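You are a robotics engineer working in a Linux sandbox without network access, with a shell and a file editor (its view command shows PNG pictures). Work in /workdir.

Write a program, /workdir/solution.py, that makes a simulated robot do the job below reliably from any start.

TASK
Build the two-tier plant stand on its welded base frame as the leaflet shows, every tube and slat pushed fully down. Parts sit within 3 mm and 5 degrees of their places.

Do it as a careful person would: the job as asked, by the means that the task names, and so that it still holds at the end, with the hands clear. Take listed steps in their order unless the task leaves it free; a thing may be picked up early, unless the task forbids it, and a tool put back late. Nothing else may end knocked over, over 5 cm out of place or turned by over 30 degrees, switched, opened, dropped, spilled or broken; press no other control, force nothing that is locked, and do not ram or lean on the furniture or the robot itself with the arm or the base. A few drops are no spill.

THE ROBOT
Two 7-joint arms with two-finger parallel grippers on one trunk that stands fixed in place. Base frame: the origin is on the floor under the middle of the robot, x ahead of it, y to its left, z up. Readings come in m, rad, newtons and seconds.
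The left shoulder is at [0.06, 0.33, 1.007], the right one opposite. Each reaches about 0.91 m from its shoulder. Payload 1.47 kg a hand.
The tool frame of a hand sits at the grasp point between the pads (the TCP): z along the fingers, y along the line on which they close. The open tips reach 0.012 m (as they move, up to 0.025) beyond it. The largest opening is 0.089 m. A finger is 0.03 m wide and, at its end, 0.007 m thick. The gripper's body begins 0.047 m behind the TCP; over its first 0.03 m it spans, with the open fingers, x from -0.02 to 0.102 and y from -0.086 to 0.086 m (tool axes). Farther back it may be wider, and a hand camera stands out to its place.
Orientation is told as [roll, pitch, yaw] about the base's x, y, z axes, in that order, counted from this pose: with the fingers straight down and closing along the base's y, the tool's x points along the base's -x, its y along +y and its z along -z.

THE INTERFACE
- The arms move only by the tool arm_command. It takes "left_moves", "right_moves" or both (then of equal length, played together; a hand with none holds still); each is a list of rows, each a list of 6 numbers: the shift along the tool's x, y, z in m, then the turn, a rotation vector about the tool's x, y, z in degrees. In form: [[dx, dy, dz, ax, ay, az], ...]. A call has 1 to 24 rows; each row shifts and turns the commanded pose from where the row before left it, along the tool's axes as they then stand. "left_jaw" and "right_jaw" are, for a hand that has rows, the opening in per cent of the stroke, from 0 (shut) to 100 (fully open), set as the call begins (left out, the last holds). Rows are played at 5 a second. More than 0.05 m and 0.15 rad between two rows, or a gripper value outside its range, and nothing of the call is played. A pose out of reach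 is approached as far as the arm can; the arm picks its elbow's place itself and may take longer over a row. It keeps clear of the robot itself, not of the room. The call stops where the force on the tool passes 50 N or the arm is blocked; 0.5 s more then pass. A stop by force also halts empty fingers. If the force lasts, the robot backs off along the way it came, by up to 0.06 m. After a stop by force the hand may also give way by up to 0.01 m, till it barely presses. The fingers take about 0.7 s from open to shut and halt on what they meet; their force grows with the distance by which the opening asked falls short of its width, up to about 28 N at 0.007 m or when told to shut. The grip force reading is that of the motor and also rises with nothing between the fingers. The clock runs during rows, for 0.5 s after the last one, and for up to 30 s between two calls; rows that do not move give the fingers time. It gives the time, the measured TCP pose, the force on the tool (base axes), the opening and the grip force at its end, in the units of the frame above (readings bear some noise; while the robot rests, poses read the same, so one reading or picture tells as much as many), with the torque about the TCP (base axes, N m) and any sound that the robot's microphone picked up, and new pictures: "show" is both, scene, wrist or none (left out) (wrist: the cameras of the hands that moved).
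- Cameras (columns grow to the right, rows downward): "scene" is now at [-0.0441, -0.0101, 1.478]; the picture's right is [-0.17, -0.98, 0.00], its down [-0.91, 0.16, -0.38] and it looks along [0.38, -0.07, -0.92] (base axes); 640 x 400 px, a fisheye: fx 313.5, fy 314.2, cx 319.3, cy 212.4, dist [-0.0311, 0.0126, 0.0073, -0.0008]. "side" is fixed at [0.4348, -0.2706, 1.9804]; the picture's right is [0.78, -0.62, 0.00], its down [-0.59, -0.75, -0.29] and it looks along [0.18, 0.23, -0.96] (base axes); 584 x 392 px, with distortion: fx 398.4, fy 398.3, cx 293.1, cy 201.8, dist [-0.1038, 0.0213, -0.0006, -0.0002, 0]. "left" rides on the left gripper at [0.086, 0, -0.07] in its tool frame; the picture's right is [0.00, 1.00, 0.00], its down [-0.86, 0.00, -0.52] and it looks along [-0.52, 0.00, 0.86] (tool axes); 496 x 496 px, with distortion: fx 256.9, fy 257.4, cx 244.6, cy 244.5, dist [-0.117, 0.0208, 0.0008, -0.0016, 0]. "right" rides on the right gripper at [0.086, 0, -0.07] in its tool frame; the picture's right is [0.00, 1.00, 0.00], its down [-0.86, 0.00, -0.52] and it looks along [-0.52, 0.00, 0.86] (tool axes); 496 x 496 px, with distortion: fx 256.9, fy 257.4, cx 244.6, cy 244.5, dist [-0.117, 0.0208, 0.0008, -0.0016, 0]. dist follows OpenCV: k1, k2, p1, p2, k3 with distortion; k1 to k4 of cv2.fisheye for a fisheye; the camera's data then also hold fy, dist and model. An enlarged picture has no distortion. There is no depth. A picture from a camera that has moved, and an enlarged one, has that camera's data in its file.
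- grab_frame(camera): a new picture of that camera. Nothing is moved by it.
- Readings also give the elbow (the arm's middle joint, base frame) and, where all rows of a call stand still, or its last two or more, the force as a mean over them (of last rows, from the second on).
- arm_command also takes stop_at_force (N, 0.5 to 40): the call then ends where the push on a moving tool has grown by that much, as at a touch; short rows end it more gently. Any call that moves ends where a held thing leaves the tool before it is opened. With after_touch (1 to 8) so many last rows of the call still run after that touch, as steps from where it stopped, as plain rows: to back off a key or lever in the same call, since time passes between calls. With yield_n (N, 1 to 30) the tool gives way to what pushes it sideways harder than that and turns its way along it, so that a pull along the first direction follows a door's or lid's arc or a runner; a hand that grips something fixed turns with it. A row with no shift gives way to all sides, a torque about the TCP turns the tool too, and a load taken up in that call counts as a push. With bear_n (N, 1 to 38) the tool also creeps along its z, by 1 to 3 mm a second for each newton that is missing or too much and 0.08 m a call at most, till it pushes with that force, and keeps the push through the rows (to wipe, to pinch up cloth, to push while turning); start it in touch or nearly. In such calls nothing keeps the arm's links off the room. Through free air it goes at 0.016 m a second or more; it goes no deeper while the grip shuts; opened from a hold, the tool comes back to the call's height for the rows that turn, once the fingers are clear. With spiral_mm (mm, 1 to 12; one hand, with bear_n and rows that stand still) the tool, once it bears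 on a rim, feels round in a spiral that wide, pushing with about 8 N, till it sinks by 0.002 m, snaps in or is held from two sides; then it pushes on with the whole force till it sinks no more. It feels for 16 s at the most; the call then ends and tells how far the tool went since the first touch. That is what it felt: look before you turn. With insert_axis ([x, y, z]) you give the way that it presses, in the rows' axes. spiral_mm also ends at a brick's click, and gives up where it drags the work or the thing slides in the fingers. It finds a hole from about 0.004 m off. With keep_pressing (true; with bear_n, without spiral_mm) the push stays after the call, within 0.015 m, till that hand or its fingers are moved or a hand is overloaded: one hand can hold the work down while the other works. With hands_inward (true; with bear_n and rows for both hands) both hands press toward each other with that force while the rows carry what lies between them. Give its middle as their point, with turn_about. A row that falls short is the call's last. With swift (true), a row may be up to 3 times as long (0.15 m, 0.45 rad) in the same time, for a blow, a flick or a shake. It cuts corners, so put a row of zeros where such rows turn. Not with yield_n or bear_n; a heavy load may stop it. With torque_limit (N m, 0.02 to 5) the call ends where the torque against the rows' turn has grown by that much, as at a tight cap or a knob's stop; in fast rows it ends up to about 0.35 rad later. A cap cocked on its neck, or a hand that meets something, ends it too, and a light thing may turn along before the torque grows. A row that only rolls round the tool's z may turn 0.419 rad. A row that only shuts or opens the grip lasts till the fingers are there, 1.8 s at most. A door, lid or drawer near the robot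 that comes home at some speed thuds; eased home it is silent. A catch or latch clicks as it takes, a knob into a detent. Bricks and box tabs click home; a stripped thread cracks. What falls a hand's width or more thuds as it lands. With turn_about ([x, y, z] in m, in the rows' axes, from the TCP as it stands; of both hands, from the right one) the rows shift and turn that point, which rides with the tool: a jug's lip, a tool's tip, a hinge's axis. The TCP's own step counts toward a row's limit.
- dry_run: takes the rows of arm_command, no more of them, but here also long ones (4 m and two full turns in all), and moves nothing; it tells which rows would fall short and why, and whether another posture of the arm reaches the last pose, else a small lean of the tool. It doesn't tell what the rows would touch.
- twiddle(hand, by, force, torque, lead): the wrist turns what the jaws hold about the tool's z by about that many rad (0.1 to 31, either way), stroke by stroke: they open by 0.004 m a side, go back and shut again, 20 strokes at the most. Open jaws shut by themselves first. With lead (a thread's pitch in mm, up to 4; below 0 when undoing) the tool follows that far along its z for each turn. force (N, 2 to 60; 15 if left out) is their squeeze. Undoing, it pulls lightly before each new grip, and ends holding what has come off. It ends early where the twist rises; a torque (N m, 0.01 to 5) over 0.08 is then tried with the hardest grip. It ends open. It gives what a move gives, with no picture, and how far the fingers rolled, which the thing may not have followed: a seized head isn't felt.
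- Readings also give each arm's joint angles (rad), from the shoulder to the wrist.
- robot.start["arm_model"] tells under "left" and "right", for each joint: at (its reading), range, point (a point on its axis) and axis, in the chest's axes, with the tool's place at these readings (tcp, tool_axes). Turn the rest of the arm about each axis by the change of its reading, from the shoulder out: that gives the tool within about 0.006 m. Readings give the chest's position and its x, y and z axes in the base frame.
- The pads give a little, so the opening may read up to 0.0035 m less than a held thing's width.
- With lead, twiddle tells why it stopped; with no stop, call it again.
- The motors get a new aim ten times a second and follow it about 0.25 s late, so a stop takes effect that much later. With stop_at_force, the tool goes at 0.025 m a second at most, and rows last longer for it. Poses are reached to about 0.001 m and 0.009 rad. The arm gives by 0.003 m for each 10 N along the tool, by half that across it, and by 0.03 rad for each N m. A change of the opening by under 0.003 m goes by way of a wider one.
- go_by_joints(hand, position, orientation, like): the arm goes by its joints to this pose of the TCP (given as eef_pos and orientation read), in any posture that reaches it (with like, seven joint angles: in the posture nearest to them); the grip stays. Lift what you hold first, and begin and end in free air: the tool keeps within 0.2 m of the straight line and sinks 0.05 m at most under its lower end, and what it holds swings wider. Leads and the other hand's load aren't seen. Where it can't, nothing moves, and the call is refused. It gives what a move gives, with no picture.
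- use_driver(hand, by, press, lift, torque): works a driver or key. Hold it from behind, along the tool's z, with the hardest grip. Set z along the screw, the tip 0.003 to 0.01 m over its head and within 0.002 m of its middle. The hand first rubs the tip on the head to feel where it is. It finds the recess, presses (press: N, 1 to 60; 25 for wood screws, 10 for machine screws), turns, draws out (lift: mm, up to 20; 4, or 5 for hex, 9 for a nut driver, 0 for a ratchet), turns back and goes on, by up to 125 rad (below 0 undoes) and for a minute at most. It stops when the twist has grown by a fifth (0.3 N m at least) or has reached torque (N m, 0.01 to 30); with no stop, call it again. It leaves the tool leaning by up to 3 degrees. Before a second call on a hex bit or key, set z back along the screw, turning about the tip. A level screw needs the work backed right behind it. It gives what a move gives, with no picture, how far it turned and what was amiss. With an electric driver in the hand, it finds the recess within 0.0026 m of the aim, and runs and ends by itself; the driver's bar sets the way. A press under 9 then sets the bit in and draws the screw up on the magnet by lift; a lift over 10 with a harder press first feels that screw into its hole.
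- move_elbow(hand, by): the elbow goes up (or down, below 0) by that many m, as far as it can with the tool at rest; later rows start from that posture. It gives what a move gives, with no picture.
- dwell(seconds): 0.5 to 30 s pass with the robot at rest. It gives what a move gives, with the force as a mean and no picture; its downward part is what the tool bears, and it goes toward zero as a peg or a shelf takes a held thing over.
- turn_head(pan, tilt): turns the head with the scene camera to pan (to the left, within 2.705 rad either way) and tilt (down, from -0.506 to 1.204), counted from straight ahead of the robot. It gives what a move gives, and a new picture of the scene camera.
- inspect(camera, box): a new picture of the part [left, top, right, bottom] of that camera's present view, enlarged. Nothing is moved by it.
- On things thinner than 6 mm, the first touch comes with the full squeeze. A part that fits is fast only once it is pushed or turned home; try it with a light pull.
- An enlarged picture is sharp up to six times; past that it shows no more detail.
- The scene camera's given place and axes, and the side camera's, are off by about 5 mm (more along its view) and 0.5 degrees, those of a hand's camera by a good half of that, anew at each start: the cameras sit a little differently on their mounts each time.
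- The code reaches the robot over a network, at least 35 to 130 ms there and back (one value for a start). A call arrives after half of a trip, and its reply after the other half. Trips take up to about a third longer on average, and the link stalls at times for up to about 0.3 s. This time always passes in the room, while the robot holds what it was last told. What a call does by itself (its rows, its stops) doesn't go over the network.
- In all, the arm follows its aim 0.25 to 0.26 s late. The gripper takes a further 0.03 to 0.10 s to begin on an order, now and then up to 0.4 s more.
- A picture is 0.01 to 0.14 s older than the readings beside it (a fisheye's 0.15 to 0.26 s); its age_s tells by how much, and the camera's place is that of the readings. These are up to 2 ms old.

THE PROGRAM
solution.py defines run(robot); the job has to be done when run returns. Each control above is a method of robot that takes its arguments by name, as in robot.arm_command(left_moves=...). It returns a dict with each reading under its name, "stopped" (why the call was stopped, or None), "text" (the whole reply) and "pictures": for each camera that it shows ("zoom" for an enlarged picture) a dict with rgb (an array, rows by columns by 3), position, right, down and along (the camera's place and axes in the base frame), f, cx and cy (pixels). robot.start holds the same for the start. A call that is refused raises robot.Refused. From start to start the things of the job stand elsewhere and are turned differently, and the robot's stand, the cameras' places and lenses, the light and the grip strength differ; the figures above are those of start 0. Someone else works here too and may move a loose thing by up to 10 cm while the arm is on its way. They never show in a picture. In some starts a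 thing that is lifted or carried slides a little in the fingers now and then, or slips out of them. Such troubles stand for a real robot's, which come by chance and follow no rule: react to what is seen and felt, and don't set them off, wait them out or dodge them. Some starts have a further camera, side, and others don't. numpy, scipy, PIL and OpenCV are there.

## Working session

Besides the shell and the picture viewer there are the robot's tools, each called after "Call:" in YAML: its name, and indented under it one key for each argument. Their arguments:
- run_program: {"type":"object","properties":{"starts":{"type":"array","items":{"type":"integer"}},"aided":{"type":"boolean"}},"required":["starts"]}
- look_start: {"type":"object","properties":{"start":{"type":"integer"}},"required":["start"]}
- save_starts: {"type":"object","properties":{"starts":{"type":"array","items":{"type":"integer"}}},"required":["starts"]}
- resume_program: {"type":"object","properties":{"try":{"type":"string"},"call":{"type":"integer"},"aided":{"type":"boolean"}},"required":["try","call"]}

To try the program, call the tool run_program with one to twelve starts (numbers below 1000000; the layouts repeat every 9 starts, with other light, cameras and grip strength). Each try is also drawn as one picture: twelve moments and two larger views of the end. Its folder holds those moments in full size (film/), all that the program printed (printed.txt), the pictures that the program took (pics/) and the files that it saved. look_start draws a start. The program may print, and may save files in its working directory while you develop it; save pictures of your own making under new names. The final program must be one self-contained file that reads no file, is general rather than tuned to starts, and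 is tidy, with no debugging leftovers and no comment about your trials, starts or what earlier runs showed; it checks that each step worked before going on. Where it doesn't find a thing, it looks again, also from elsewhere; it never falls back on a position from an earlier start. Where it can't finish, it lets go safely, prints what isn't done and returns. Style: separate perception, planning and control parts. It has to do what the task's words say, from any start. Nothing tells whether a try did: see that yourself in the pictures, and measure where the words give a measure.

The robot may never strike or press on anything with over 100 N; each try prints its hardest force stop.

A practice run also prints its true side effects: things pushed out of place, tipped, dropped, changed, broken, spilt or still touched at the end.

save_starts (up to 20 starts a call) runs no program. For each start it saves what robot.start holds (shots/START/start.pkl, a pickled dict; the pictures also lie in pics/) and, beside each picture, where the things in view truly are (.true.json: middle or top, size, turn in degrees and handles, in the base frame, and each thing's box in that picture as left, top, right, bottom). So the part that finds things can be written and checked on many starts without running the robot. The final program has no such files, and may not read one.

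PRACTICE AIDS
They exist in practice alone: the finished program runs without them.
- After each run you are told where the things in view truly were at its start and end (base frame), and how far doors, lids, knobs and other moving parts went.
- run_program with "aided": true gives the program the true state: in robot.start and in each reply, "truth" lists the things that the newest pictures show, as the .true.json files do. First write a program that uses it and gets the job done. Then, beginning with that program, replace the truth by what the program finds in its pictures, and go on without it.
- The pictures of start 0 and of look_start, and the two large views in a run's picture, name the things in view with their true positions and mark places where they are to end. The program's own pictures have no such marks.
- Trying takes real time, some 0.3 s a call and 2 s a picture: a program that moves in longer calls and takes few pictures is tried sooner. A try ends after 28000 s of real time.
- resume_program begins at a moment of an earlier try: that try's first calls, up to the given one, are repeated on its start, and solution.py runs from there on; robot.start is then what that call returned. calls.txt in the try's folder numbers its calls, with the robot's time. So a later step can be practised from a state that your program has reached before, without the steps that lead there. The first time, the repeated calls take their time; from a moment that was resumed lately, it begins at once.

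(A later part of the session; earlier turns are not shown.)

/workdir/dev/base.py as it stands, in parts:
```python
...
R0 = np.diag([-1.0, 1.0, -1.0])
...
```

```bash
cd /workdir; cat runs/004_start2/printed.txt | grep -E "TOUCH|stopped"  | cut -c1-300; tail -42 runs/004_start2/printed.txt | cut -c1-250
```

```text
left to [0.57 0.   0.74] [0.    0.    3.142] -> [ 0.5693 -0.0012  0.7642] [-0.002, -0.003, 3.137] stopped in row 7 (left hand): the force on the tool changed by as much as was asked; the commanded pose now lies on the row's line, as far along as the tool got [-0.2, 0.3, 0.8] [1.293, 1.033, -0.984, 1
TOUCH 0 0 0.0002 [ 0.5693 -0.0012  0.7642] [-0.2, 0.3, 0.8]
left to [0.57 0.   0.74] [0.    0.    3.142] -> [ 5.701e-01 -3.000e-04  7.652e-01] [0.0, 0.002, 3.138] stopped in row 7 (left hand): the force on the tool changed by as much as was asked; the commanded pose now lies on the row's line, as far along as the tool got [-0.1, -0.1, 1.0] [1.285, 1.018, -0.
TOUCH 0 25 0.0216 [ 5.701e-01 -3.000e-04  7.652e-01] [-0.1, -0.1, 1.0]
left to [0.57 0.   0.74] [0.    0.    3.142] -> [ 5.709e-01 -1.000e-04  7.648e-01] [0.0, -0.007, -3.136] stopped in row 8 (left hand): the force on the tool changed by as much as was asked; the commanded pose now lies on the row's line, as far along as the tool got [-0.9, 0.5, 0.8] [1.264, 1.007, -0
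TOUCH 0 35 0.031 [ 5.709e-01 -1.000e-04  7.648e-01] [-0.9, 0.5, 0.8]
left to [0.57 0.   0.74] [0.    0.    3.142] -> [ 5.684e-01 -2.000e-04  7.641e-01] [0.0, 0.002, 3.138] stopped in row 8 (left hand): the force on the tool changed by as much as was asked; the commanded pose now lies on the row's line, as far along as the tool got [-0.9, -0.2, 0.7] [1.265, 0.986, -0.
TOUCH 0 45 0.0402 [ 5.684e-01 -2.000e-04  7.641e-01] [-0.9, -0.2, 0.7]
left to [0.57 0.   0.74] [0.    0.    3.142] -> [5.699e-01 5.000e-04 7.522e-01] [0.0, 0.003, -3.14] stopped in row 16 (left hand): the force on the tool changed by as much as was asked; the commanded pose now lies on the row's line, as far along as the tool got [-0.6, -0.6, 0.7] [1.253, 1.004, -0.90
TOUCH 0 100 0.0888 [5.699e-01 5.000e-04 7.522e-01] [-0.6, -0.6, 0.7]
left to [0.57 0.   0.74] [0.    0.611 3.142] -> [ 5.704e-01 -1.000e-04  7.683e-01] [0.002, 0.613, 3.138] stopped in row 6 (left hand): the force on the tool changed by as much as was asked; the commanded pose now lies on the row's line, as far along as the tool got [-0.4, -0.3, 1.5] [1.578, 0.977, -
TOUCH 35 0 0.0 [ 5.704e-01 -1.000e-04  7.683e-01] [-0.4, -0.3, 1.5]
left to [0.57 0.   0.74] [0.    0.611 3.142] -> [ 5.698e-01 -4.000e-04  7.692e-01] [-0.003, 0.611, -3.138] stopped in row 5 (left hand): the force on the tool changed by as much as was asked; the commanded pose now lies on the row's line, as far along as the tool got [0.2, 0.4, 0.6] [1.583, 0.977, -
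TOUCH 35 25 0.0219 [ 5.698e-01 -4.000e-04  7.692e-01] [0.2, 0.4, 0.6]
left to [0.57 0.   0.74] [0.    0.611 3.142] -> [0.5696 0.0008 0.7689] [0.0, 0.609, 3.14] stopped in row 6 (left hand): the force on the tool changed by as much as was asked; the commanded pose now lies on the row's line, as far along as the tool got [-0.1, 0.2, 0.5] [1.564, 0.956, -0.873, 1.988, 1.
TOUCH 35 35 0.0306 [0.5696 0.0008 0.7689] [-0.1, 0.2, 0.5]
left to [0.57 0.   0.74] [0.    0.611 3.142] -> [ 5.696e-01 -2.000e-04  7.683e-01] [0.0, 0.611, 3.142] stopped in row 6 (left hand): the force on the tool changed by as much as was asked; the commanded pose now lies on the row's line, as far along as the tool got [-0.4, -0.5, 1.0] [1.559, 0.953, -0.
TOUCH 35 45 0.0397 [ 5.696e-01 -2.000e-04  7.683e-01] [-0.4, -0.5, 1.0]
left to [0.57 0.   0.74] [0.    0.611 3.142] -> [ 5.693e-01 -3.000e-04  7.588e-01] [0.002, 0.614, -3.141] stopped in row 11 (left hand): the force on the tool changed by as much as was asked; the commanded pose now lies on the row's line, as far along as the tool got [-0.3, 0.2, 0.5] [1.527, 0.955, 
TOUCH 35 100 0.0886 [ 5.693e-01 -3.000e-04  7.588e-01] [-0.3, 0.2, 0.5]
left to [0.57  0.    0.775] [0.    0.611 3.142] -> [ 0.5696 -0.0009  0.7745] [0.0, 0.609, 3.14] None [0.8, 0.1, -0.4] [1.573, 0.946, -0.883, 1.995, 1.079, 0.173, 0.023] [0.0998, 0.0712, 1.1479] 129.0
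left to [0.57 0.   0.74] [0.    0.611 3.142] -> [ 5.696e-01 -2.000e-04  7.683e-01] [0.0, 0.611, 3.142] stopped in row 6 (left hand): the force on the tool changed by as much as was asked; the commanded pose now lies on the row's line, as far along as
TOUCH 35 45 0.0397 [ 5.696e-01 -2.000e-04  7.683e-01] [-0.4, -0.5, 1.0]
left to [0.57 0.   0.8 ] [0.    0.611 3.142] -> [0.571  0.     0.7996] [0.004, 0.614, -3.14] None [0.3, 0.2, 0.2] [1.616, 0.909, -0.949, 2.018, 1.028, 0.209, 0.054] [0.0919, 0.0765, 1.1625] 132.3
left to [0.57  0.    0.775] [0.    0.611 3.142] -> [5.712e-01 4.000e-04 7.749e-01] [-0.007, 0.608, 3.136] None [-0.3, -0.5, 0.0] [1.567, 0.944, -0.885, 1.995, 1.051, 0.175, 0.044] [0.1031, 0.0738, 1.155] 133.1
left to [0.57 0.   0.74] [0.    0.611 3.142] -> [ 5.693e-01 -3.000e-04  7.588e-01] [0.002, 0.614, -3.141] stopped in row 11 (left hand): the force on the tool changed by as much as was asked; the commanded pose now lies on the row's line, as far alon
TOUCH 35 100 0.0886 [ 5.693e-01 -3.000e-04  7.588e-01] [-0.3, 0.2, 0.5]
left to [0.6  0.   0.85] [0.    0.611 3.142] -> [5.996e-01 1.000e-04 8.496e-01] [-0.002, 0.605, 3.142] None [-0.9, -0.3, 0.3] [1.607, 0.878, -1.059, 1.948, 0.894, 0.34, 0.113] [0.0956, 0.0858, 1.1761] 137.1
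left to [0.675 0.    0.85 ] [0.    0.524 1.571] -> [ 6.754e-01 -7.000e-04  8.516e-01] [-0.005, 0.522, 1.569] None [0.1, 0.2, 0.2] [0.592, 0.817, -0.342, 1.312, 0.888, 1.025, -1.672] [0.277, 0.2051, 1.1716] 140.4
left to [0.675 0.    0.8  ] [0.    0.524 1.571] -> [ 6.750e-01 -2.000e-04  7.997e-01] [0.0, 0.522, 1.573] None [0.2, 0.2, -0.4] [0.569, 0.892, -0.298, 1.319, 0.922, 0.953, -1.728] [0.2864, 0.2016, 1.1519] 141.4
left to [0.675 0.    0.77 ] [0.    0.524 1.571] -> [0.6753 0.0008 0.7712] [0.0, 0.522, 1.573] None [-0.2, -0.1, -0.5] [0.574, 0.948, -0.307, 1.309, 0.963, 0.93, -1.765] [0.2919, 0.1995, 1.1354] 143.2
left to [0.6753 0.0008 0.7712] [0.    0.524 1.571] -> [0.6751 0.0013 0.7713] [0.003, 0.527, 1.569] None [-0.5, 1.5, -0.7] [0.567, 0.948, -0.302, 1.307, 0.967, 0.935, -1.775] [0.2956, 0.1975, 1.1372] 144.6
time: 145.7
left_eef_pos: [0.6751, 0.0013, 0.7713]
left_orientation: [0.003, 0.527, 1.569]
left_force: [-2.1, 0.4, 0.6]
left_mean force: [-0.71, 0.47, 0.14]
left_moment: [-0.19, 0.04, -0.07]
left_grip_width: 0.02
left_finger_force: 27.4
left_joint angles: [0.567, 0.948, -0.302, 1.307, 0.967, 0.935, -1.773]
left_elbow: [0.2956, 0.1975, 1.1372]
right_eef_pos: [0.599, -0.2989, 1.0011]
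right_orientation: [0.0, 0.527, -3.14]
right_force: [0.1, 0.1, 0.0]
right_mean force: [0.02, 0.03, -0.38]
right_moment: [0.0, 0.0, 0.02]
right_grip_width: 0.0
right_finger_force: 19.5
right_joint angles: [0.97, 1.065, -1.792, 1.719, -1.714, -1.337, 2.279]
right_elbow: [0.2439, -0.1517, 1.1591]
left joints allow a turn about the tool's z of: [2.094, -4.887]
chest position: [-0.0001, -0.0, 1.0071]
chest axes: [[1.0, 0.0, 0.0], [0.0, 1.0, 0.0], [0.0, 0.0, 1.0]]
head pan, tilt: [-0.075, 0.84]
left to [0.65 0.   0.77] [0.    0.524 1.571] -> [6.533e-01 3.000e-04 7.711e-01] [-0.009, 0.525, 1.567] None [4.4, 0.1, -0.1] [0.6, 0.873, -0.291, 1.44, 0.984, 0.871, -1.812] [0.2827, 0.1961, 1.1586] 147.1
left to [0.62 0.   0.77] [0.    0.524 1.571] -> [ 6.188e-01 -6.000e-04  7.714e-01] [-0.009, 0.52, 1.565] None [4.3, -0.1, 1.4] [0.641, 0.773, -0.276, 1.609, 1.004, 0.798, -1.848] [0.2629, 0.1966, 1.182] 148.8
left to [0.59 0.   0.77] [0.    0.524 1.571] -> [ 0.5922 -0.      0.7714] [-0.007, 0.527, 1.566] None [5.3, -0.6, 3.4] [0.684, 0.705, -0.288, 1.73, 1.056, 0.759, -1.897] [0.2477, 0.1953, 1.1974] 150.2
left to [0.57 0.   0.77] [0.    0.524 1.571] -> [ 5.705e-01 -2.000e-04  7.715e-01] [-0.003, 0.527, 1.571] None [5.3, 0.3, 6.2] [0.703, 0.654, -0.274, 1.813, 1.073, 0.721, -1.915] [0.2339, 0.2, 1.208] 151.5
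left to [ 5.705e-01 -2.000e-04  7.715e-01] [0.    0.524 1.571] -> [ 0.566  -0.0011  0.7685] [0.016, 0.52, 1.578] None [0.2, -0.1, 4.0] [0.705, 0.656, -0.272, 1.815, 1.059, 0.73, -1.897] [0.2365, 0.2016, 1.2083] 153.2
left to [0.58 0.   0.88] [0.    0.524 1.571] -> [0.5785 0.     0.8789] [0.007, 0.518, 1.578] None [0.6, -0.5, 0.1] [0.726, 0.475, -0.339, 1.778, 0.857, 0.874, -1.684] [0.2083, 0.224, 1.2454] 154.7
[{'name': 'welded base frame', 'centre': [0.651, -0.002, 0.764], 'size': [0.22, 0.18, 0.048], 'yaw': -90.0, 'tilt': 0, 'foot_top_z': [0.74, 0.788]}]
```

```bash
cd /workdir
cat > dev/mont.py <<'EOF'
import numpy as np, cv2
def mont(ims, fn='/tmp/m.png', cols=3, size=496):
    ims=[cv2.resize(i,(size,size*i.shape[0]//i.shape[1]),interpolation=cv2.INTER_AREA) if i.shape[1]!=size else i for i in ims]
    h=max(i.shape[0] for i in ims); ims=[np.pad(i,((0,h-i.shape[0]),(0,0),(0,0))) for i in ims]
    while len(ims)%cols: ims.append(ims[0]*0)
    cv2.imwrite(fn,np.vstack([np.hstack(ims[i:i+cols]) for i in range(0,len(ims),cols)])[...,::-1])
def P(r): return list(r['pictures'].values())[0]
EOF
python3 -c "
import sys; sys.path.insert(0,'dev')
from mont import *
import pickle
d=pickle.load(open('runs/004_start2/explore.pkl','rb'))
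mont([P(d[k])['rgb'] for k in 'l0 l1 l2 l3 l4 r5 lz0c lz4a lz4b hz1a hz2a hz3b'.split()],cols=4,size=440)
"
```

```text
(no output)
```

View /tmp/m.png

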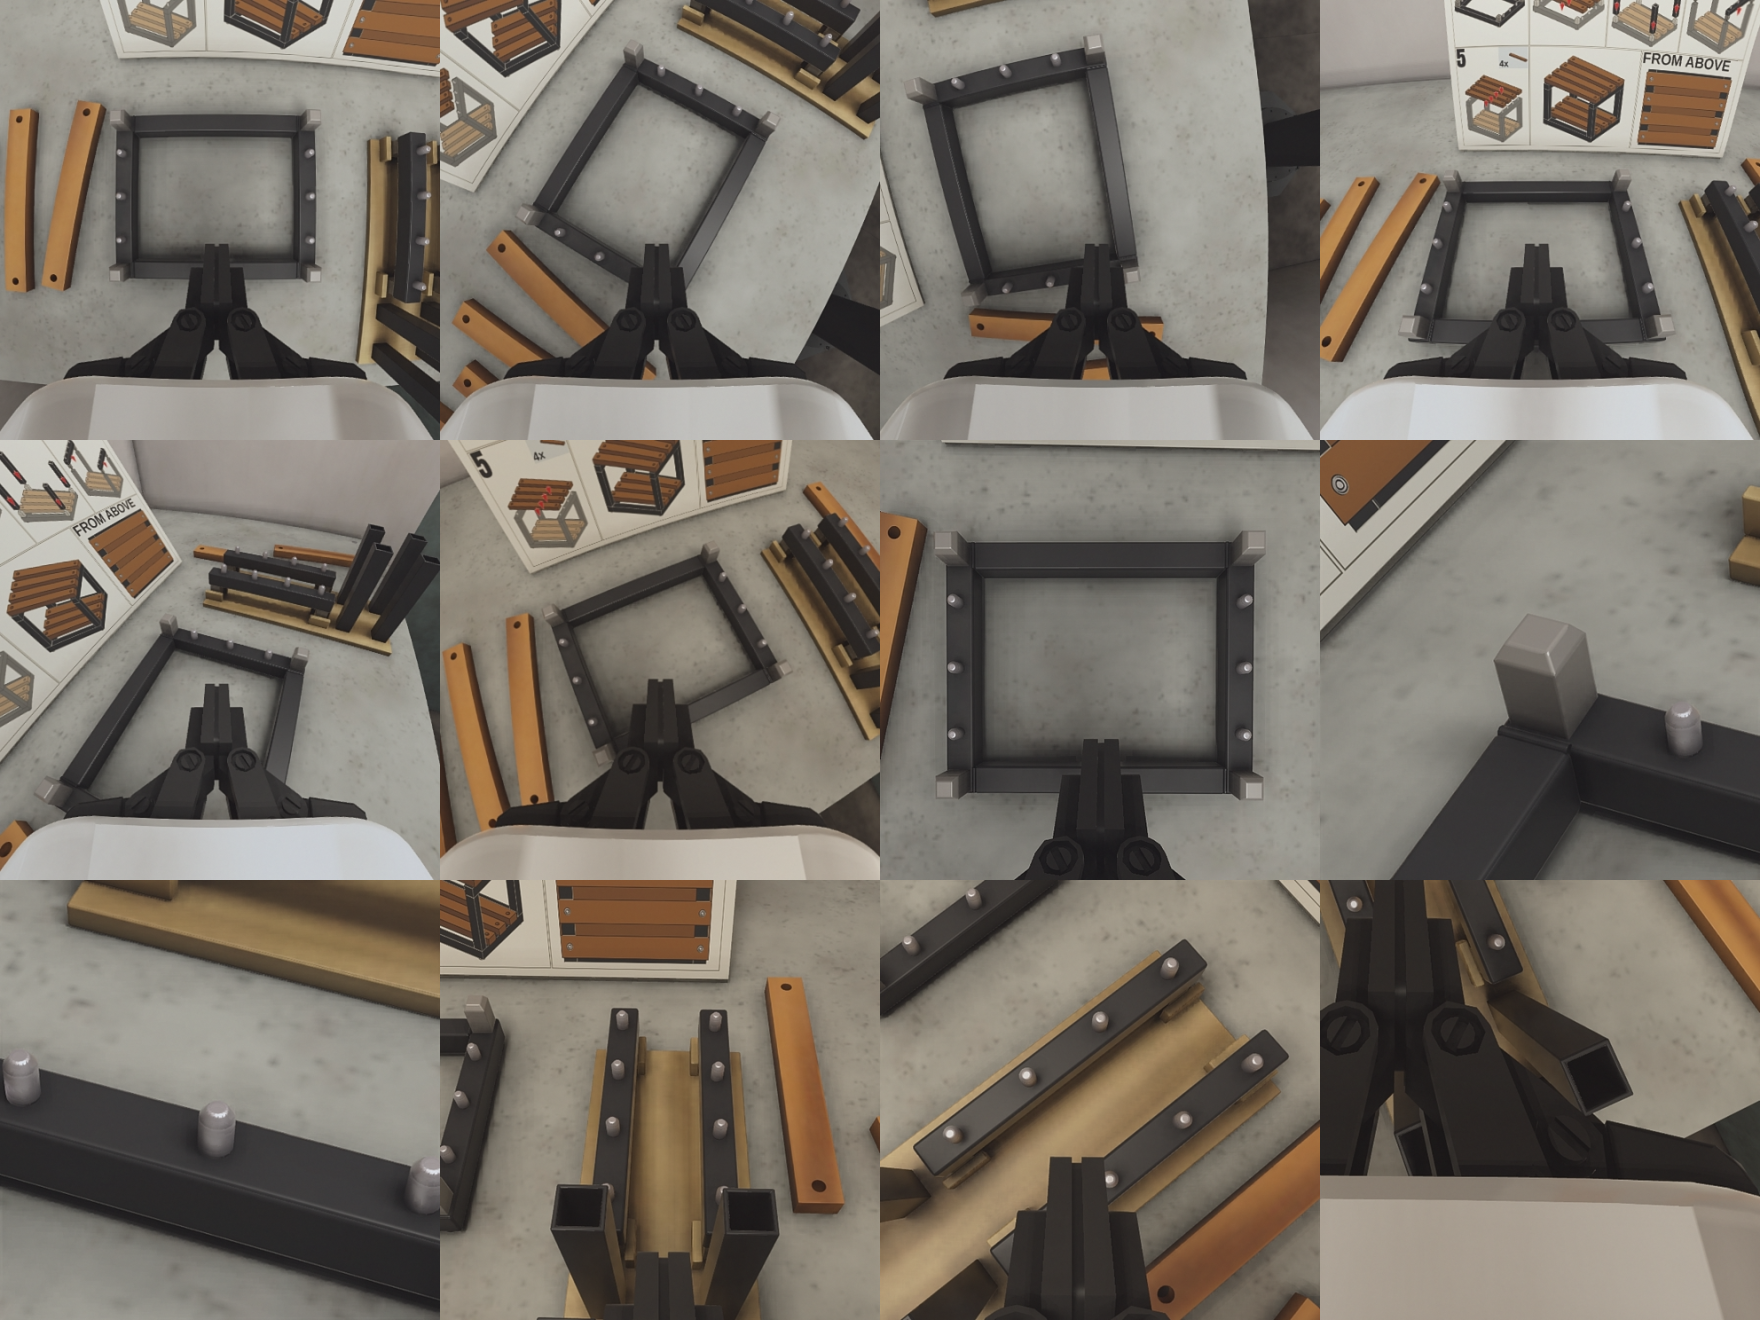

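```bash
cd /workdir; cat > dev/vis0.py <<'EOF'
import numpy as np, cv2
from scipy.spatial.transform import Rotation as Rot
from scipy.ndimage import map_coordinates
def rv(v): return Rot.from_rotvec(v).as_matrix()
class View:
    def __init__(s,pic,mount=np.zeros(6),mask=None):
        s.pic=pic; s.rgb=pic['rgb'].astype(np.float32)
        R=np.c_[pic['right'],pic['down'],pic['along']]; u,_,vt=np.linalg.svd(R); s.R0=u@vt; s.p0=np.array(pic['position'],float)
        s.set(mount)
        s.ch={'dark':-s.rgb.mean(2),'wood':s.rgb[...,0]-s.rgb[...,2],'light':s.rgb.mean(2)}
        s.mask=mask
    def set(s,m): s.R=s.R0@rv(m[3:]); s.p=s.p0+s.R0@m[:3]
    def project(s,P):
        c=(np.asarray(P)-s.p)@s.R; z=np.maximum(c[...,2],1e-3); x,y=c[...,0]/z,c[...,1]/z; pic=s.pic
        if 'dist' in pic:
            k1,k2,p1,p2,k3=pic['dist']; r2=x*x+y*y; g=1+k1*r2+k2*r2*r2+k3*r2**3
            x,y=x*g+2*p1*x*y+p2*(r2+2*x*x), y*g+p1*(r2+2*y*y)+2*p2*x*y
        return np.stack([pic['f']*x+pic['cx'],pic.get('fy',pic['f'])*y+pic['cy']],-1)
    def ray(s,uv):
        pic=s.pic; K=np.array([[pic['f'],0,pic['cx']],[0,pic.get('fy',pic['f']),pic['cy']],[0,0,1]])
        n=cv2.undistortPointsIter(np.asarray(uv,float).reshape(-1,1,2),K,np.array(pic.get('dist',np.zeros(5)),float),None,None,(3,20,1e-9)).reshape(-1,2)
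        return np.c_[n,np.ones(len(n))]@s.R.T
    def onz(s,uv,z):
        d=s.ray(uv); return s.p+d*((z-s.p[2])/d[:,2])[:,None]
def hits(o,d,boxes):
    # o (3), d (n,3), boxes (m,6) centre, half -> (n,m) entry parameter
    d=np.where(np.abs(d)<1e-9,1e-9,d)[:,None]
    a=(boxes[:,:3]-boxes[:,3:6]-o)/d; b=(boxes[:,:3]+boxes[:,3:6]-o)/d
    t0=np.minimum(a,b).max(2); t1=np.maximum(a,b).min(2)
    return np.where((t0<t1)&(t0>0),t0,np.inf)
def silhouette(box,r,eye,step=0.004):
    c,h=box[:3],box[3:6]; P=[];N=[]
    for a in range(3):
        b,e=(a+1)%3,(a+2)%3
        for sb in(-1,1):
            for se in(-1,1):
                if (sb*(eye[b]-c[b])>h[b]-r)==(se*(eye[e]-c[e])>h[e]-r): continue
                n=max(1,int((2*h[a]-0.004)/step)); p=np.tile(c,(n,1))
                p[:,a]+=((np.arange(n)+.5)/n*2-1)*(h[a]-0.002); p[:,b]+=sb*(h[b]-r); p[:,e]+=se*(h[e]-r)
                v=np.cross(np.eye(3)[a],p[0]-eye); v/=np.linalg.norm(v)
                if v[b]*sb+v[e]*se<0: v=-v
                P.append(np.c_[p+r*v,np.tile(v,(n,1)),np.tile(np.eye(3)[a],(n,1))])
    return np.vstack(P) if P else np.zeros((0,9))
EOF
cat > dev/calib0.py <<'EOF'
import sys; sys.path.insert(0,'dev')
from vis0 import *; from mont import *
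import pickle
from scipy.optimize import least_squares
np.set_printoptions(precision=3,suppress=True,linewidth=150)
d=pickle.load(open('runs/004_start2/explore.pkl','rb'))
mask=np.ones((496,496),np.uint8)
cv2.fillPoly(mask,[np.array([[0,496],[0,440],[70,400],[165,385],[203,340],[208,295],[225,268],[262,268],[280,295],[286,340],[325,385],[420,400],[496,440],[496,496]])],0)
mask[:6]=0;mask[:,:6]=0;mask[:,-6:]=0
def boxes(g):
    w,hh,lx,ly=g[:4]
    return np.array([[0,s*ly,0.014,lx+w,w,hh] for s in(-1,1)]+[[s*lx,0,0.014,w,ly-w,hh] for s in(-1,1)])
occ=np.array([[a*.08,b*.1,.036,.009,.009,.013] for a in(-1,1) for b in(-1,1)]+[[a*.044,b*.1,.031,.005,.005,.007] for a in(-1,0,1) for b in(-1,1)])
views=[(h,View(P(d[h+str(i)]))) for h in 'lr' for i in range(6)]
x=np.r_[np.zeros(12),0.755,0,0.74,0, 0.01,0.01,0.08,0.1,0.0015]
def pose(x): return rv([0,0,x[15]]),x[12:15]
for it,rng in enumerate([12,8,4,3,3]):
    R,p=pose(x); B=boxes(x[16:]); obs=[]
    for h,v in views:
        v.set(x[:6] if h=='l' else x[6:12]); eye=R.T@(v.p-p)
        S=np.vstack([silhouette(b,x[20],eye) for b in B]); dist=np.linalg.norm(S[:,:3]-eye,axis=1)[:,None]
        allb=np.r_[B,occ]; ok=np.isinf(hits(eye,S[:,:3]+S[:,3:6]*dist*3/257-eye,allb).min(1))&np.isinf(hits(eye,S[:,:3]+S[:,3:6]*0.0012-eye,allb).min(1))&np.isinf(hits(eye,S[:,:3]-S[:,3:6]*dist*2/257-eye,occ).min(1))
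        W=S[:,:3]@R.T+p; uv=v.project(W); t=v.project(W+S[:,6:9]@R.T*1e-3)-uv; t/=np.linalg.norm(t,axis=1)[:,None]; n=t[:,::-1]*[1,-1]
        n*=np.sign(((v.project(W+S[:,3:6]@R.T*1e-3)-uv)*n).sum(1))[:,None]
        ok&=map_coordinates(mask,uv.T[::-1],order=0)>0
        o=np.arange(-rng-1,rng+1.01,0.5)
        pr=np.mean([map_coordinates(v.ch['dark'],(uv[:,None]+n[:,None]*o[:,None]+t[:,None]*k).transpose(2,0,1)[::-1],order=1) for k in(-1.5,-.5,.5,1.5)],0)
        g=pr[:,:-2]-pr[:,2:]; k=g[:,1:-1].argmax(1)+1; i=np.arange(len(k)); a,b,c=g[i,k-1],g[i,k],g[i,k+1]
        off=o[k+1]+0.5*np.clip(0.5*(a-c)/np.minimum(a-2*b+c,-1e-6),-1,1); ok&=b>6
        obs.append((ok,uv+n*off[:,None],n,eye,S))
    def res(x,split=False):
        R,p=pose(x); B=boxes(x[16:]); out=[]
        for (h,v),(ok,m,n,eye,S0) in zip(views,obs):
            v.set(x[:6] if h=='l' else x[6:12])
            S=np.vstack([silhouette(b,x[20],eye) for b in B]) if free else S0
            if len(S)!=len(S0): S=S0
            out.append(((v.project(S[:,:3]@R.T+p)-m)*n).sum(1)[ok])
        return out if split else np.concatenate(out)
    free=it>=3 and len(sys.argv)>1
    idx=np.arange(21 if free else 16)
    def f(y): z=x.copy(); z[idx]=y; return res(z)
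    r=least_squares(f,x[idx],loss='cauchy',f_scale=rng/10,x_scale=1e-3,max_nfev=20); x[idx]=r.x
    print(it,x*1000,[round(float(np.median(np.abs(e))),2) for e in res(x,True)],len(r.fun), np.median(r.fun))
np.save('/tmp/x.npy',x)
EOF
python3 dev/calib0.py; python3 dev/calib0.py 1 | tail -4
```

```text
0 [  1.848  -0.226  -3.992   4.614  -7.761   0.49    1.381   0.148   2.919  -7.268 -10.131  -3.781 755.775   1.181 740.464  -0.08   10.     10.
  80.    100.      1.5  ] [0.38, 0.42, 0.41, 0.61, 0.66, 0.38, 0.49, 0.68, 0.62, 0.74, 0.5, 0.49] 2935 0.1421112509046759
1 [  1.833  -0.226  -3.947   4.234  -7.685   0.64    1.379   0.23    3.009  -7.309 -10.262  -4.218 755.748   1.199 740.427  -0.32   10.     10.
  80.    100.      1.5  ] [0.35, 0.39, 0.42, 0.51, 0.58, 0.42, 0.45, 0.57, 0.61, 0.71, 0.5, 0.44] 2949 0.13857193913389768
2 [  1.7    -0.165  -3.86    4.483  -7.436   0.313   2.279   0.048   2.881  -8.404 -13.456  -5.129 755.828   1.236 740.315  -0.051  10.     10.
  80.    100.      1.5  ] [0.31, 0.39, 0.42, 0.54, 0.58, 0.39, 0.53, 0.49, 0.59, 0.56, 0.44, 0.41] 2936 0.11696571467892941
3 [  1.61   -0.149  -3.838   4.654  -7.214   0.046   2.643  -0.066   2.819  -8.795 -14.729  -5.396 755.871   1.241 740.276   0.258  10.     10.
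  80.    100.      1.5  ] [0.32, 0.38, 0.41, 0.53, 0.57, 0.37, 0.5, 0.5, 0.62, 0.55, 0.45, 0.41] 2920 0.11082978834278384
4 [  1.599  -0.147  -3.838   4.67   -7.166   0.035   2.659  -0.06    2.81   -8.819 -14.796  -5.434 755.871   1.236 740.273   0.263  10.     10.
  80.    100.      1.5  ] [0.32, 0.39, 0.41, 0.53, 0.57, 0.36, 0.49, 0.5, 0.61, 0.54, 0.45, 0.4] 2921 0.10490934064302197
3 [  1.607  -0.15   -3.837   4.648  -7.201   0.032   2.668  -0.049   2.823  -8.736 -14.824  -5.423 755.87    1.242 740.274   0.278  10.      9.958
  80.034  99.983   1.531] [0.32, 0.38, 0.41, 0.53, 0.57, 0.37, 0.5, 0.5, 0.62, 0.55, 0.46, 0.41] 2920 0.11179682682978884
4 [  1.611  -0.122  -3.822   4.64   -7.2     0.032   2.679  -0.052   2.809  -8.734 -14.82   -5.424 755.875   1.223 740.285   0.279   9.987   9.908
  80.066  99.987   1.572] [0.29, 0.31, 0.38, 0.4, 0.46, 0.31, 0.51, 0.44, 0.59, 0.45, 0.47, 0.36] 2866 0.06882890070241823
```

```bash
cd /workdir; cat >> dev/calib0.py <<'EOF'
R,p=pose(x)
ims=[]
for (h,v),(ok,m,n,eye,S) in zip(views,obs):
    m0=(x[:6] if h=='l' else x[6:12]).copy()
    def f(y): v.set(y); return ((v.project(S[:,:3]@R.T+p)-m)*n).sum(1)[ok]
    r=least_squares(f,m0,loss='cauchy',f_scale=0.3,x_scale=1e-3); print(h,r.x*1000,np.median(np.abs(r.fun)).round(2),np.median(r.fun).round(2))
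    v.set(m0); im=cv2.resize(v.pic['rgb'],None,fx=2,fy=2,interpolation=cv2.INTER_CUBIC); uv=v.project(S[:,:3]@R.T+p)[ok]; e=-f(m0)
    for a,nn,ee in zip(uv,n[ok],e): cv2.line(im,tuple(int(t) for t in a*2+.5),tuple(int(t) for t in (a+nn*ee*8)*2+.5),(255,0,0) if ee>0 else (0,255,0))
    ims.append(im[50:800,120:870])
mont([ims[i] for i in (0,1,3,6,7,9)],size=600)
EOF
python3 dev/calib0.py | tail -12
```

```text
l [ 1.198  1.399 -3.703  9.488 -5.33  -0.509] 0.26 0.2
l [ 0.291  0.994 -3.847  8.436 -3.055  0.6  ] 0.18 0.1
l [ 1.266  0.458 -3.616  8.188 -5.539 -0.093] 0.24 0.11
l [ 0.51  -1.99  -4.074 -2.369 -3.8   -0.487] 0.42 0.04
l [ 1.523 -0.537 -3.796  3.327 -6.165 -0.294] 0.39 0.12
l [ 1.624 -1.139 -3.854  1.772 -8.497 -0.783] 0.2 0.11
r [-1.763  1.575  3.481 -0.634 -0.475 -2.955] 0.26 0.11
r [ 0.188  1.551  3.575 -3.41  -4.838 -5.001] 0.19 0.1
r [ 0.54   1.864  3.627 -3.704 -5.29  -5.558] 0.27 0.12
r [  0.214  -3.643   3.292 -20.999  -5.106  -4.4  ] 0.43 -0.01
r [ 1.152  1.68   3.507 -3.524 -6.724 -4.731] 0.22 0.13
r [-2.458  0.095  3.878 -6.482  0.198 -4.72 ] 0.2 0.15
```

View /tmp/m.png

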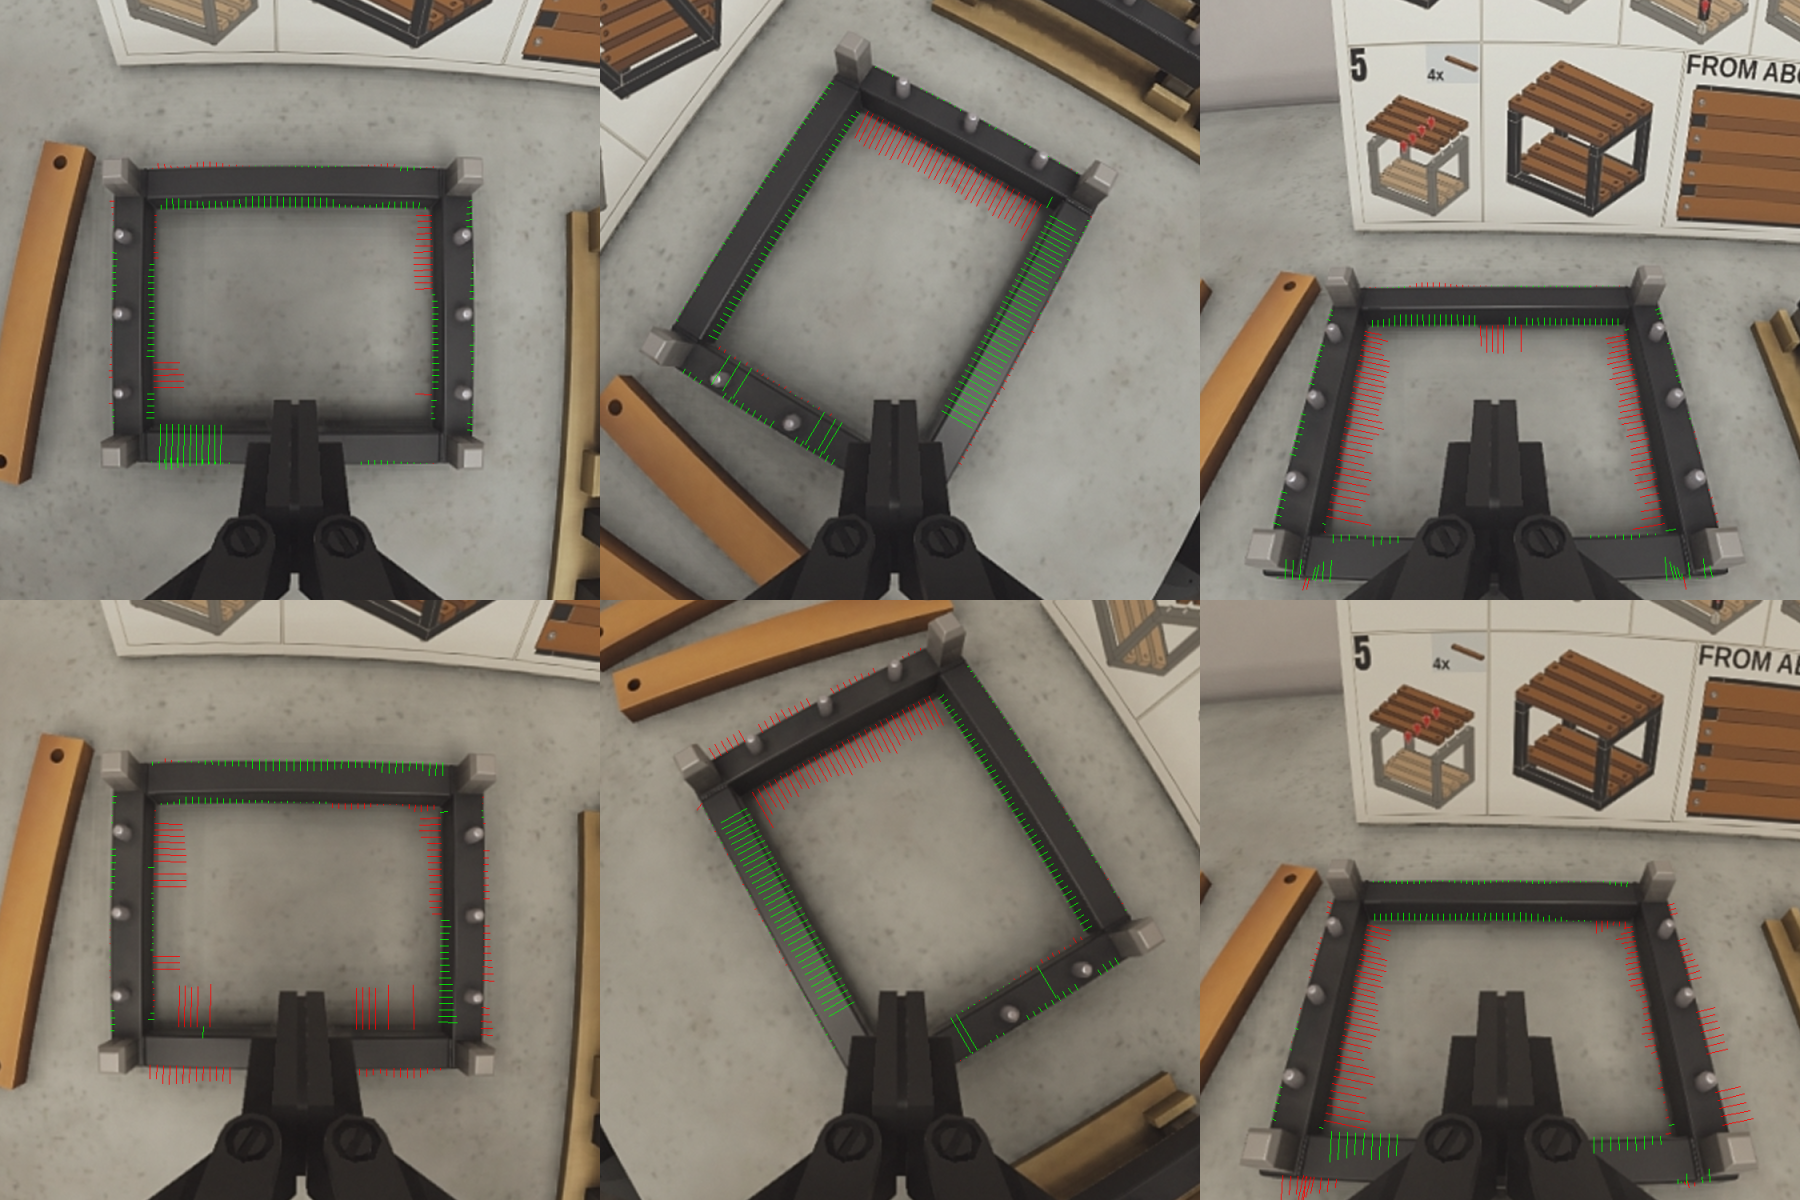

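```bash
cd /workdir; sed -i 's/ok&=map_coordinates(mask,uv.T\[::-1\],order=0)>0/ok\&=(map_coordinates(mask,uv.T[::-1],order=0)>0)\&(S[:,2]>0.018)/' dev/calib0.py; python3 dev/calib0.py | tail -14; cat > dev/meas.py <<'EOF'
import sys; sys.path.insert(0,'dev')
from vis0 import *; from mont import *
import pickle
np.set_printoptions(precision=4,suppress=True,linewidth=150)
d=pickle.load(open('runs/004_start2/explore.pkl','rb')); x=np.load('/tmp/x.npy')
def V(k): return View(P(d[k]), x[:6] if k[0]=='l' else x[6:12])
def orth(v,z,c,half,res):
    X,Y=np.meshgrid(c[0]+np.arange(half[0],-half[0],-res),c[1]+np.arange(half[1],-half[1],-res),indexing='ij')
    uv=v.project(np.stack([X,Y,X*0+z],-1)).astype(np.float32); return cv2.remap(v.pic['rgb'],uv[...,0],uv[...,1],cv2.INTER_CUBIC)
def draw(v,lines):
    im=cv2.resize(v.pic['rgb'],None,fx=2,fy=2,interpolation=cv2.INTER_CUBIC)
    for L in lines: cv2.polylines(im,[((v.project(L)*2+.5)*16).astype(np.int32)],True,(255,0,0),1,cv2.LINE_AA,4)
    return im
def circ(c,r): t=np.linspace(0,6.283,24); return np.c_[c[0]+r*np.cos(t),c[1]+r*np.sin(t),t*0+c[2]]
def sq(c,h,hy=None): hy=hy or h; return np.array([[c[0]+a*h,c[1]+b*hy,c[2]] for a,b in((1,1),(1,-1),(-1,-1),(-1,1))])
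F=x[12:15]; lines=[]
for s in(-1,1):
    for a in(-1,0,1):
        c=F+[a*0.046,s*0.1,0]; lines+=[circ(c+[0,0,.024],.004),circ(c+[0,0,.033],.004),circ(c+[0,0,.037],.002)]
    for a in(-1,1):
        c=F+[a*.08,s*.1,0]; lines+=[sq(c+[0,0,.024],.008),sq(c+[0,0,.043],.008),sq(c+[0,0,.048],.0055)]
H=np.array([0.686,-0.242,0.74]); 
ims=[draw(V(k),lines) for k in('lz0a','lz0b','lz4a','lz4b')]
v=V('hz0a'); ims.append(orth(v,0.804,(0.7325,-0.243),(0.1,0.1),0.00025))
v=V('l0'); ims.append(orth(v,0.755,(0.84,0.2),(0.06,0.06),0.00015))
for im in ims[-2:]: im[::40,::2]=(0,255,0)
mont(ims,size=600)
EOF
python3 dev/meas.py
```

```text
4 [  4.137   0.653  -3.774   5.151 -15.26    0.104  -0.337   1.395   3.63   -5.016  -5.316  -5.445 755.082   1.26  740.007   0.876  10.     10.
  80.    100.      1.5  ] [0.14, 0.18, 0.61, 0.31, 0.29, 0.39, 0.29, 0.1, 0.08, 0.14, 0.21, 0.14] 1420 0.007440052003219478
l [ 1.121  1.347 -3.765  6.765 -5.14  -1.316] 0.13 0.0
l [ 1.168  1.516 -3.692  8.577 -4.007  0.11 ] 0.04 -0.0
l [ 1.191  1.018 -4.021  9.254 -1.422  0.618] 0.07 -0.01
l [ 0.375 -0.601 -4.079  0.407 -3.428 -0.219] 0.09 0.0
l [ 1.254  0.571 -4.437  5.615 -3.373 -1.75 ] 0.05 0.01
l [ 0.452  0.267 -3.967  3.933 -5.48  -1.391] 0.06 0.0
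r [-1.38   1.671  3.57  -2.569 -1.86  -4.17 ] 0.1 -0.0
r [-0.594  2.048  3.714 -3.273 -4.086 -5.533] 0.05 0.0
r [ 0.595  2.488  3.244 -2.52  -9.145 -7.383] 0.06 -0.01
r [-0.838  0.802  4.263 -7.06  -3.951 -4.226] 0.08 0.01
r [-0.118  2.588  3.327 -1.577 -4.973 -5.894] 0.04 0.01
r [-1.937  1.497  3.817 -4.298 -0.763 -5.112] 0.06 0.0
```

View /tmp/m.png

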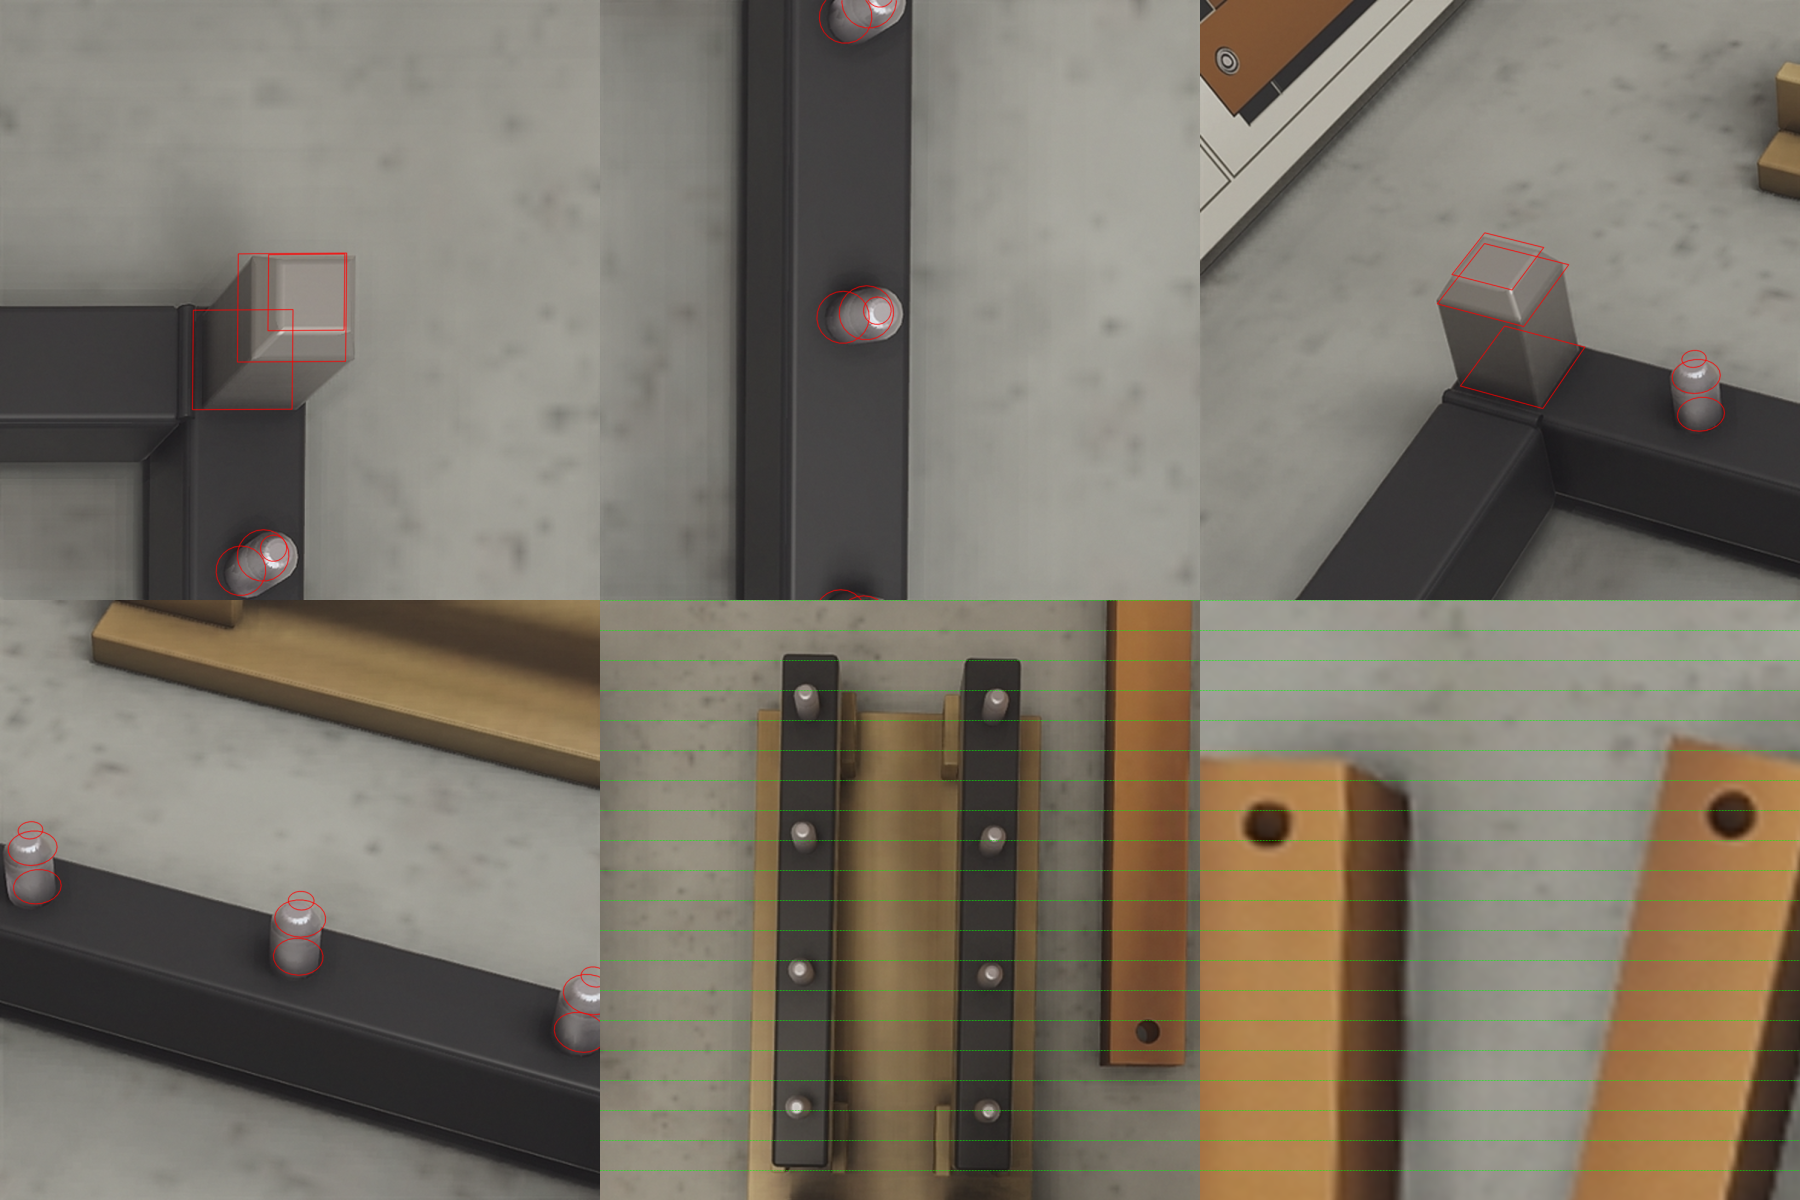

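```bash
cd /workdir
cat >> dev/calib0.py <<'EOF'
print('against truth')
p=np.array([0.755,0,0.74]); R=np.eye(3)
for hand in 'lr':
    sel=[(v,o) for (h,v),o in zip(views,obs) if h==hand]
    def f(y):
        out=[y[:3]/0.003,y[3:6]/0.005]
        for i,(v,(ok,m,n,eye,S)) in enumerate(sel):
            e=y[6+6*i:12+6*i]; v.set(y[:6]); C=np.array([0,0,0.024])
            r=((v.project((S[:,:3]-C)@rv(e[3:]).T+C+p+e[:3])-m)*n).sum(1)[ok]
            out+=[np.sign(r)*np.sqrt(np.log1p((r/0.2)**2))*0.7,e[:3]/0.0005,e[3:]/0.002]
        return np.concatenate(out)
    y0=np.zeros(42); y0[:6]=[.001,0,-.004,.005,-.004,0] if hand=='l' else [0,.001,.0035,-.003,-.004,-.005]
    r=least_squares(f,y0,x_scale=1e-3); print(r.x.reshape(-1,6)*1000)
for k in 'l0 l1 l2 l3 r0 r1'.split(): print(k,P(d[k])['age_s'],d[k]['left_eef_pos'],d[k]['left_orientation'],P(d[k])['position'])
EOF
python3 dev/calib0.py | tail -21
```

```text
against truth
[[ 1.603  0.088 -3.97   4.959 -3.44   0.368]
 [ 0.832  0.257  0.128 -0.267  0.061 -0.497]
 [-0.157  0.495  0.09   1.88   1.086  0.512]
 [ 0.143  1.351  0.002  2.763 -1.375  0.377]
 [ 0.532  0.076  0.031 -0.163 -3.255  0.263]
 [ 0.098  0.648 -0.085  1.042 -0.674 -0.788]
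 [ 1.212 -0.123  0.117 -0.418 -1.151 -0.994]]
[[-0.196  2.111  3.7   -4.166 -3.218 -4.187]
 [-0.759  0.421 -0.144  0.824  0.838  0.682]
 [ 0.518  0.654 -0.043 -0.608 -0.245 -0.397]
 [ 0.736  0.968  0.139  0.411 -2.712 -0.435]
 [-0.7    0.415  0.043 -0.056 -2.041  0.398]
 [ 0.269  0.882 -0.184 -0.276  0.557 -0.638]
 [-0.879  0.532 -0.061  1.068 -0.524  0.036]]
l0 0.088 [0.6966, -0.0025, 0.8994] [-0.003, 0.522, 3.142] [ 0.738 -0.002  1.003]
l1 0.081 [0.7021, 0.08, 0.88] [0.003, 0.614, 2.096] [0.719 0.054 0.987]
l2 0.105 [0.7008, 0.0609, 0.8801] [0.004, 0.348, 1.4] [0.692 0.005 0.976]
l3 0.105 [0.6796, -0.0, 0.8591] [-0.004, 1.134, 3.135] [0.654 0.    0.967]
r0 0.094 [0.6006, 0.2993, 1.0001] [0.003, 0.523, -3.138] [0.74  0.    1.002]
r1 0.108 [0.6005, 0.2994, 1.0] [0.003, 0.523, -3.138] [ 0.714 -0.052  0.989]
```

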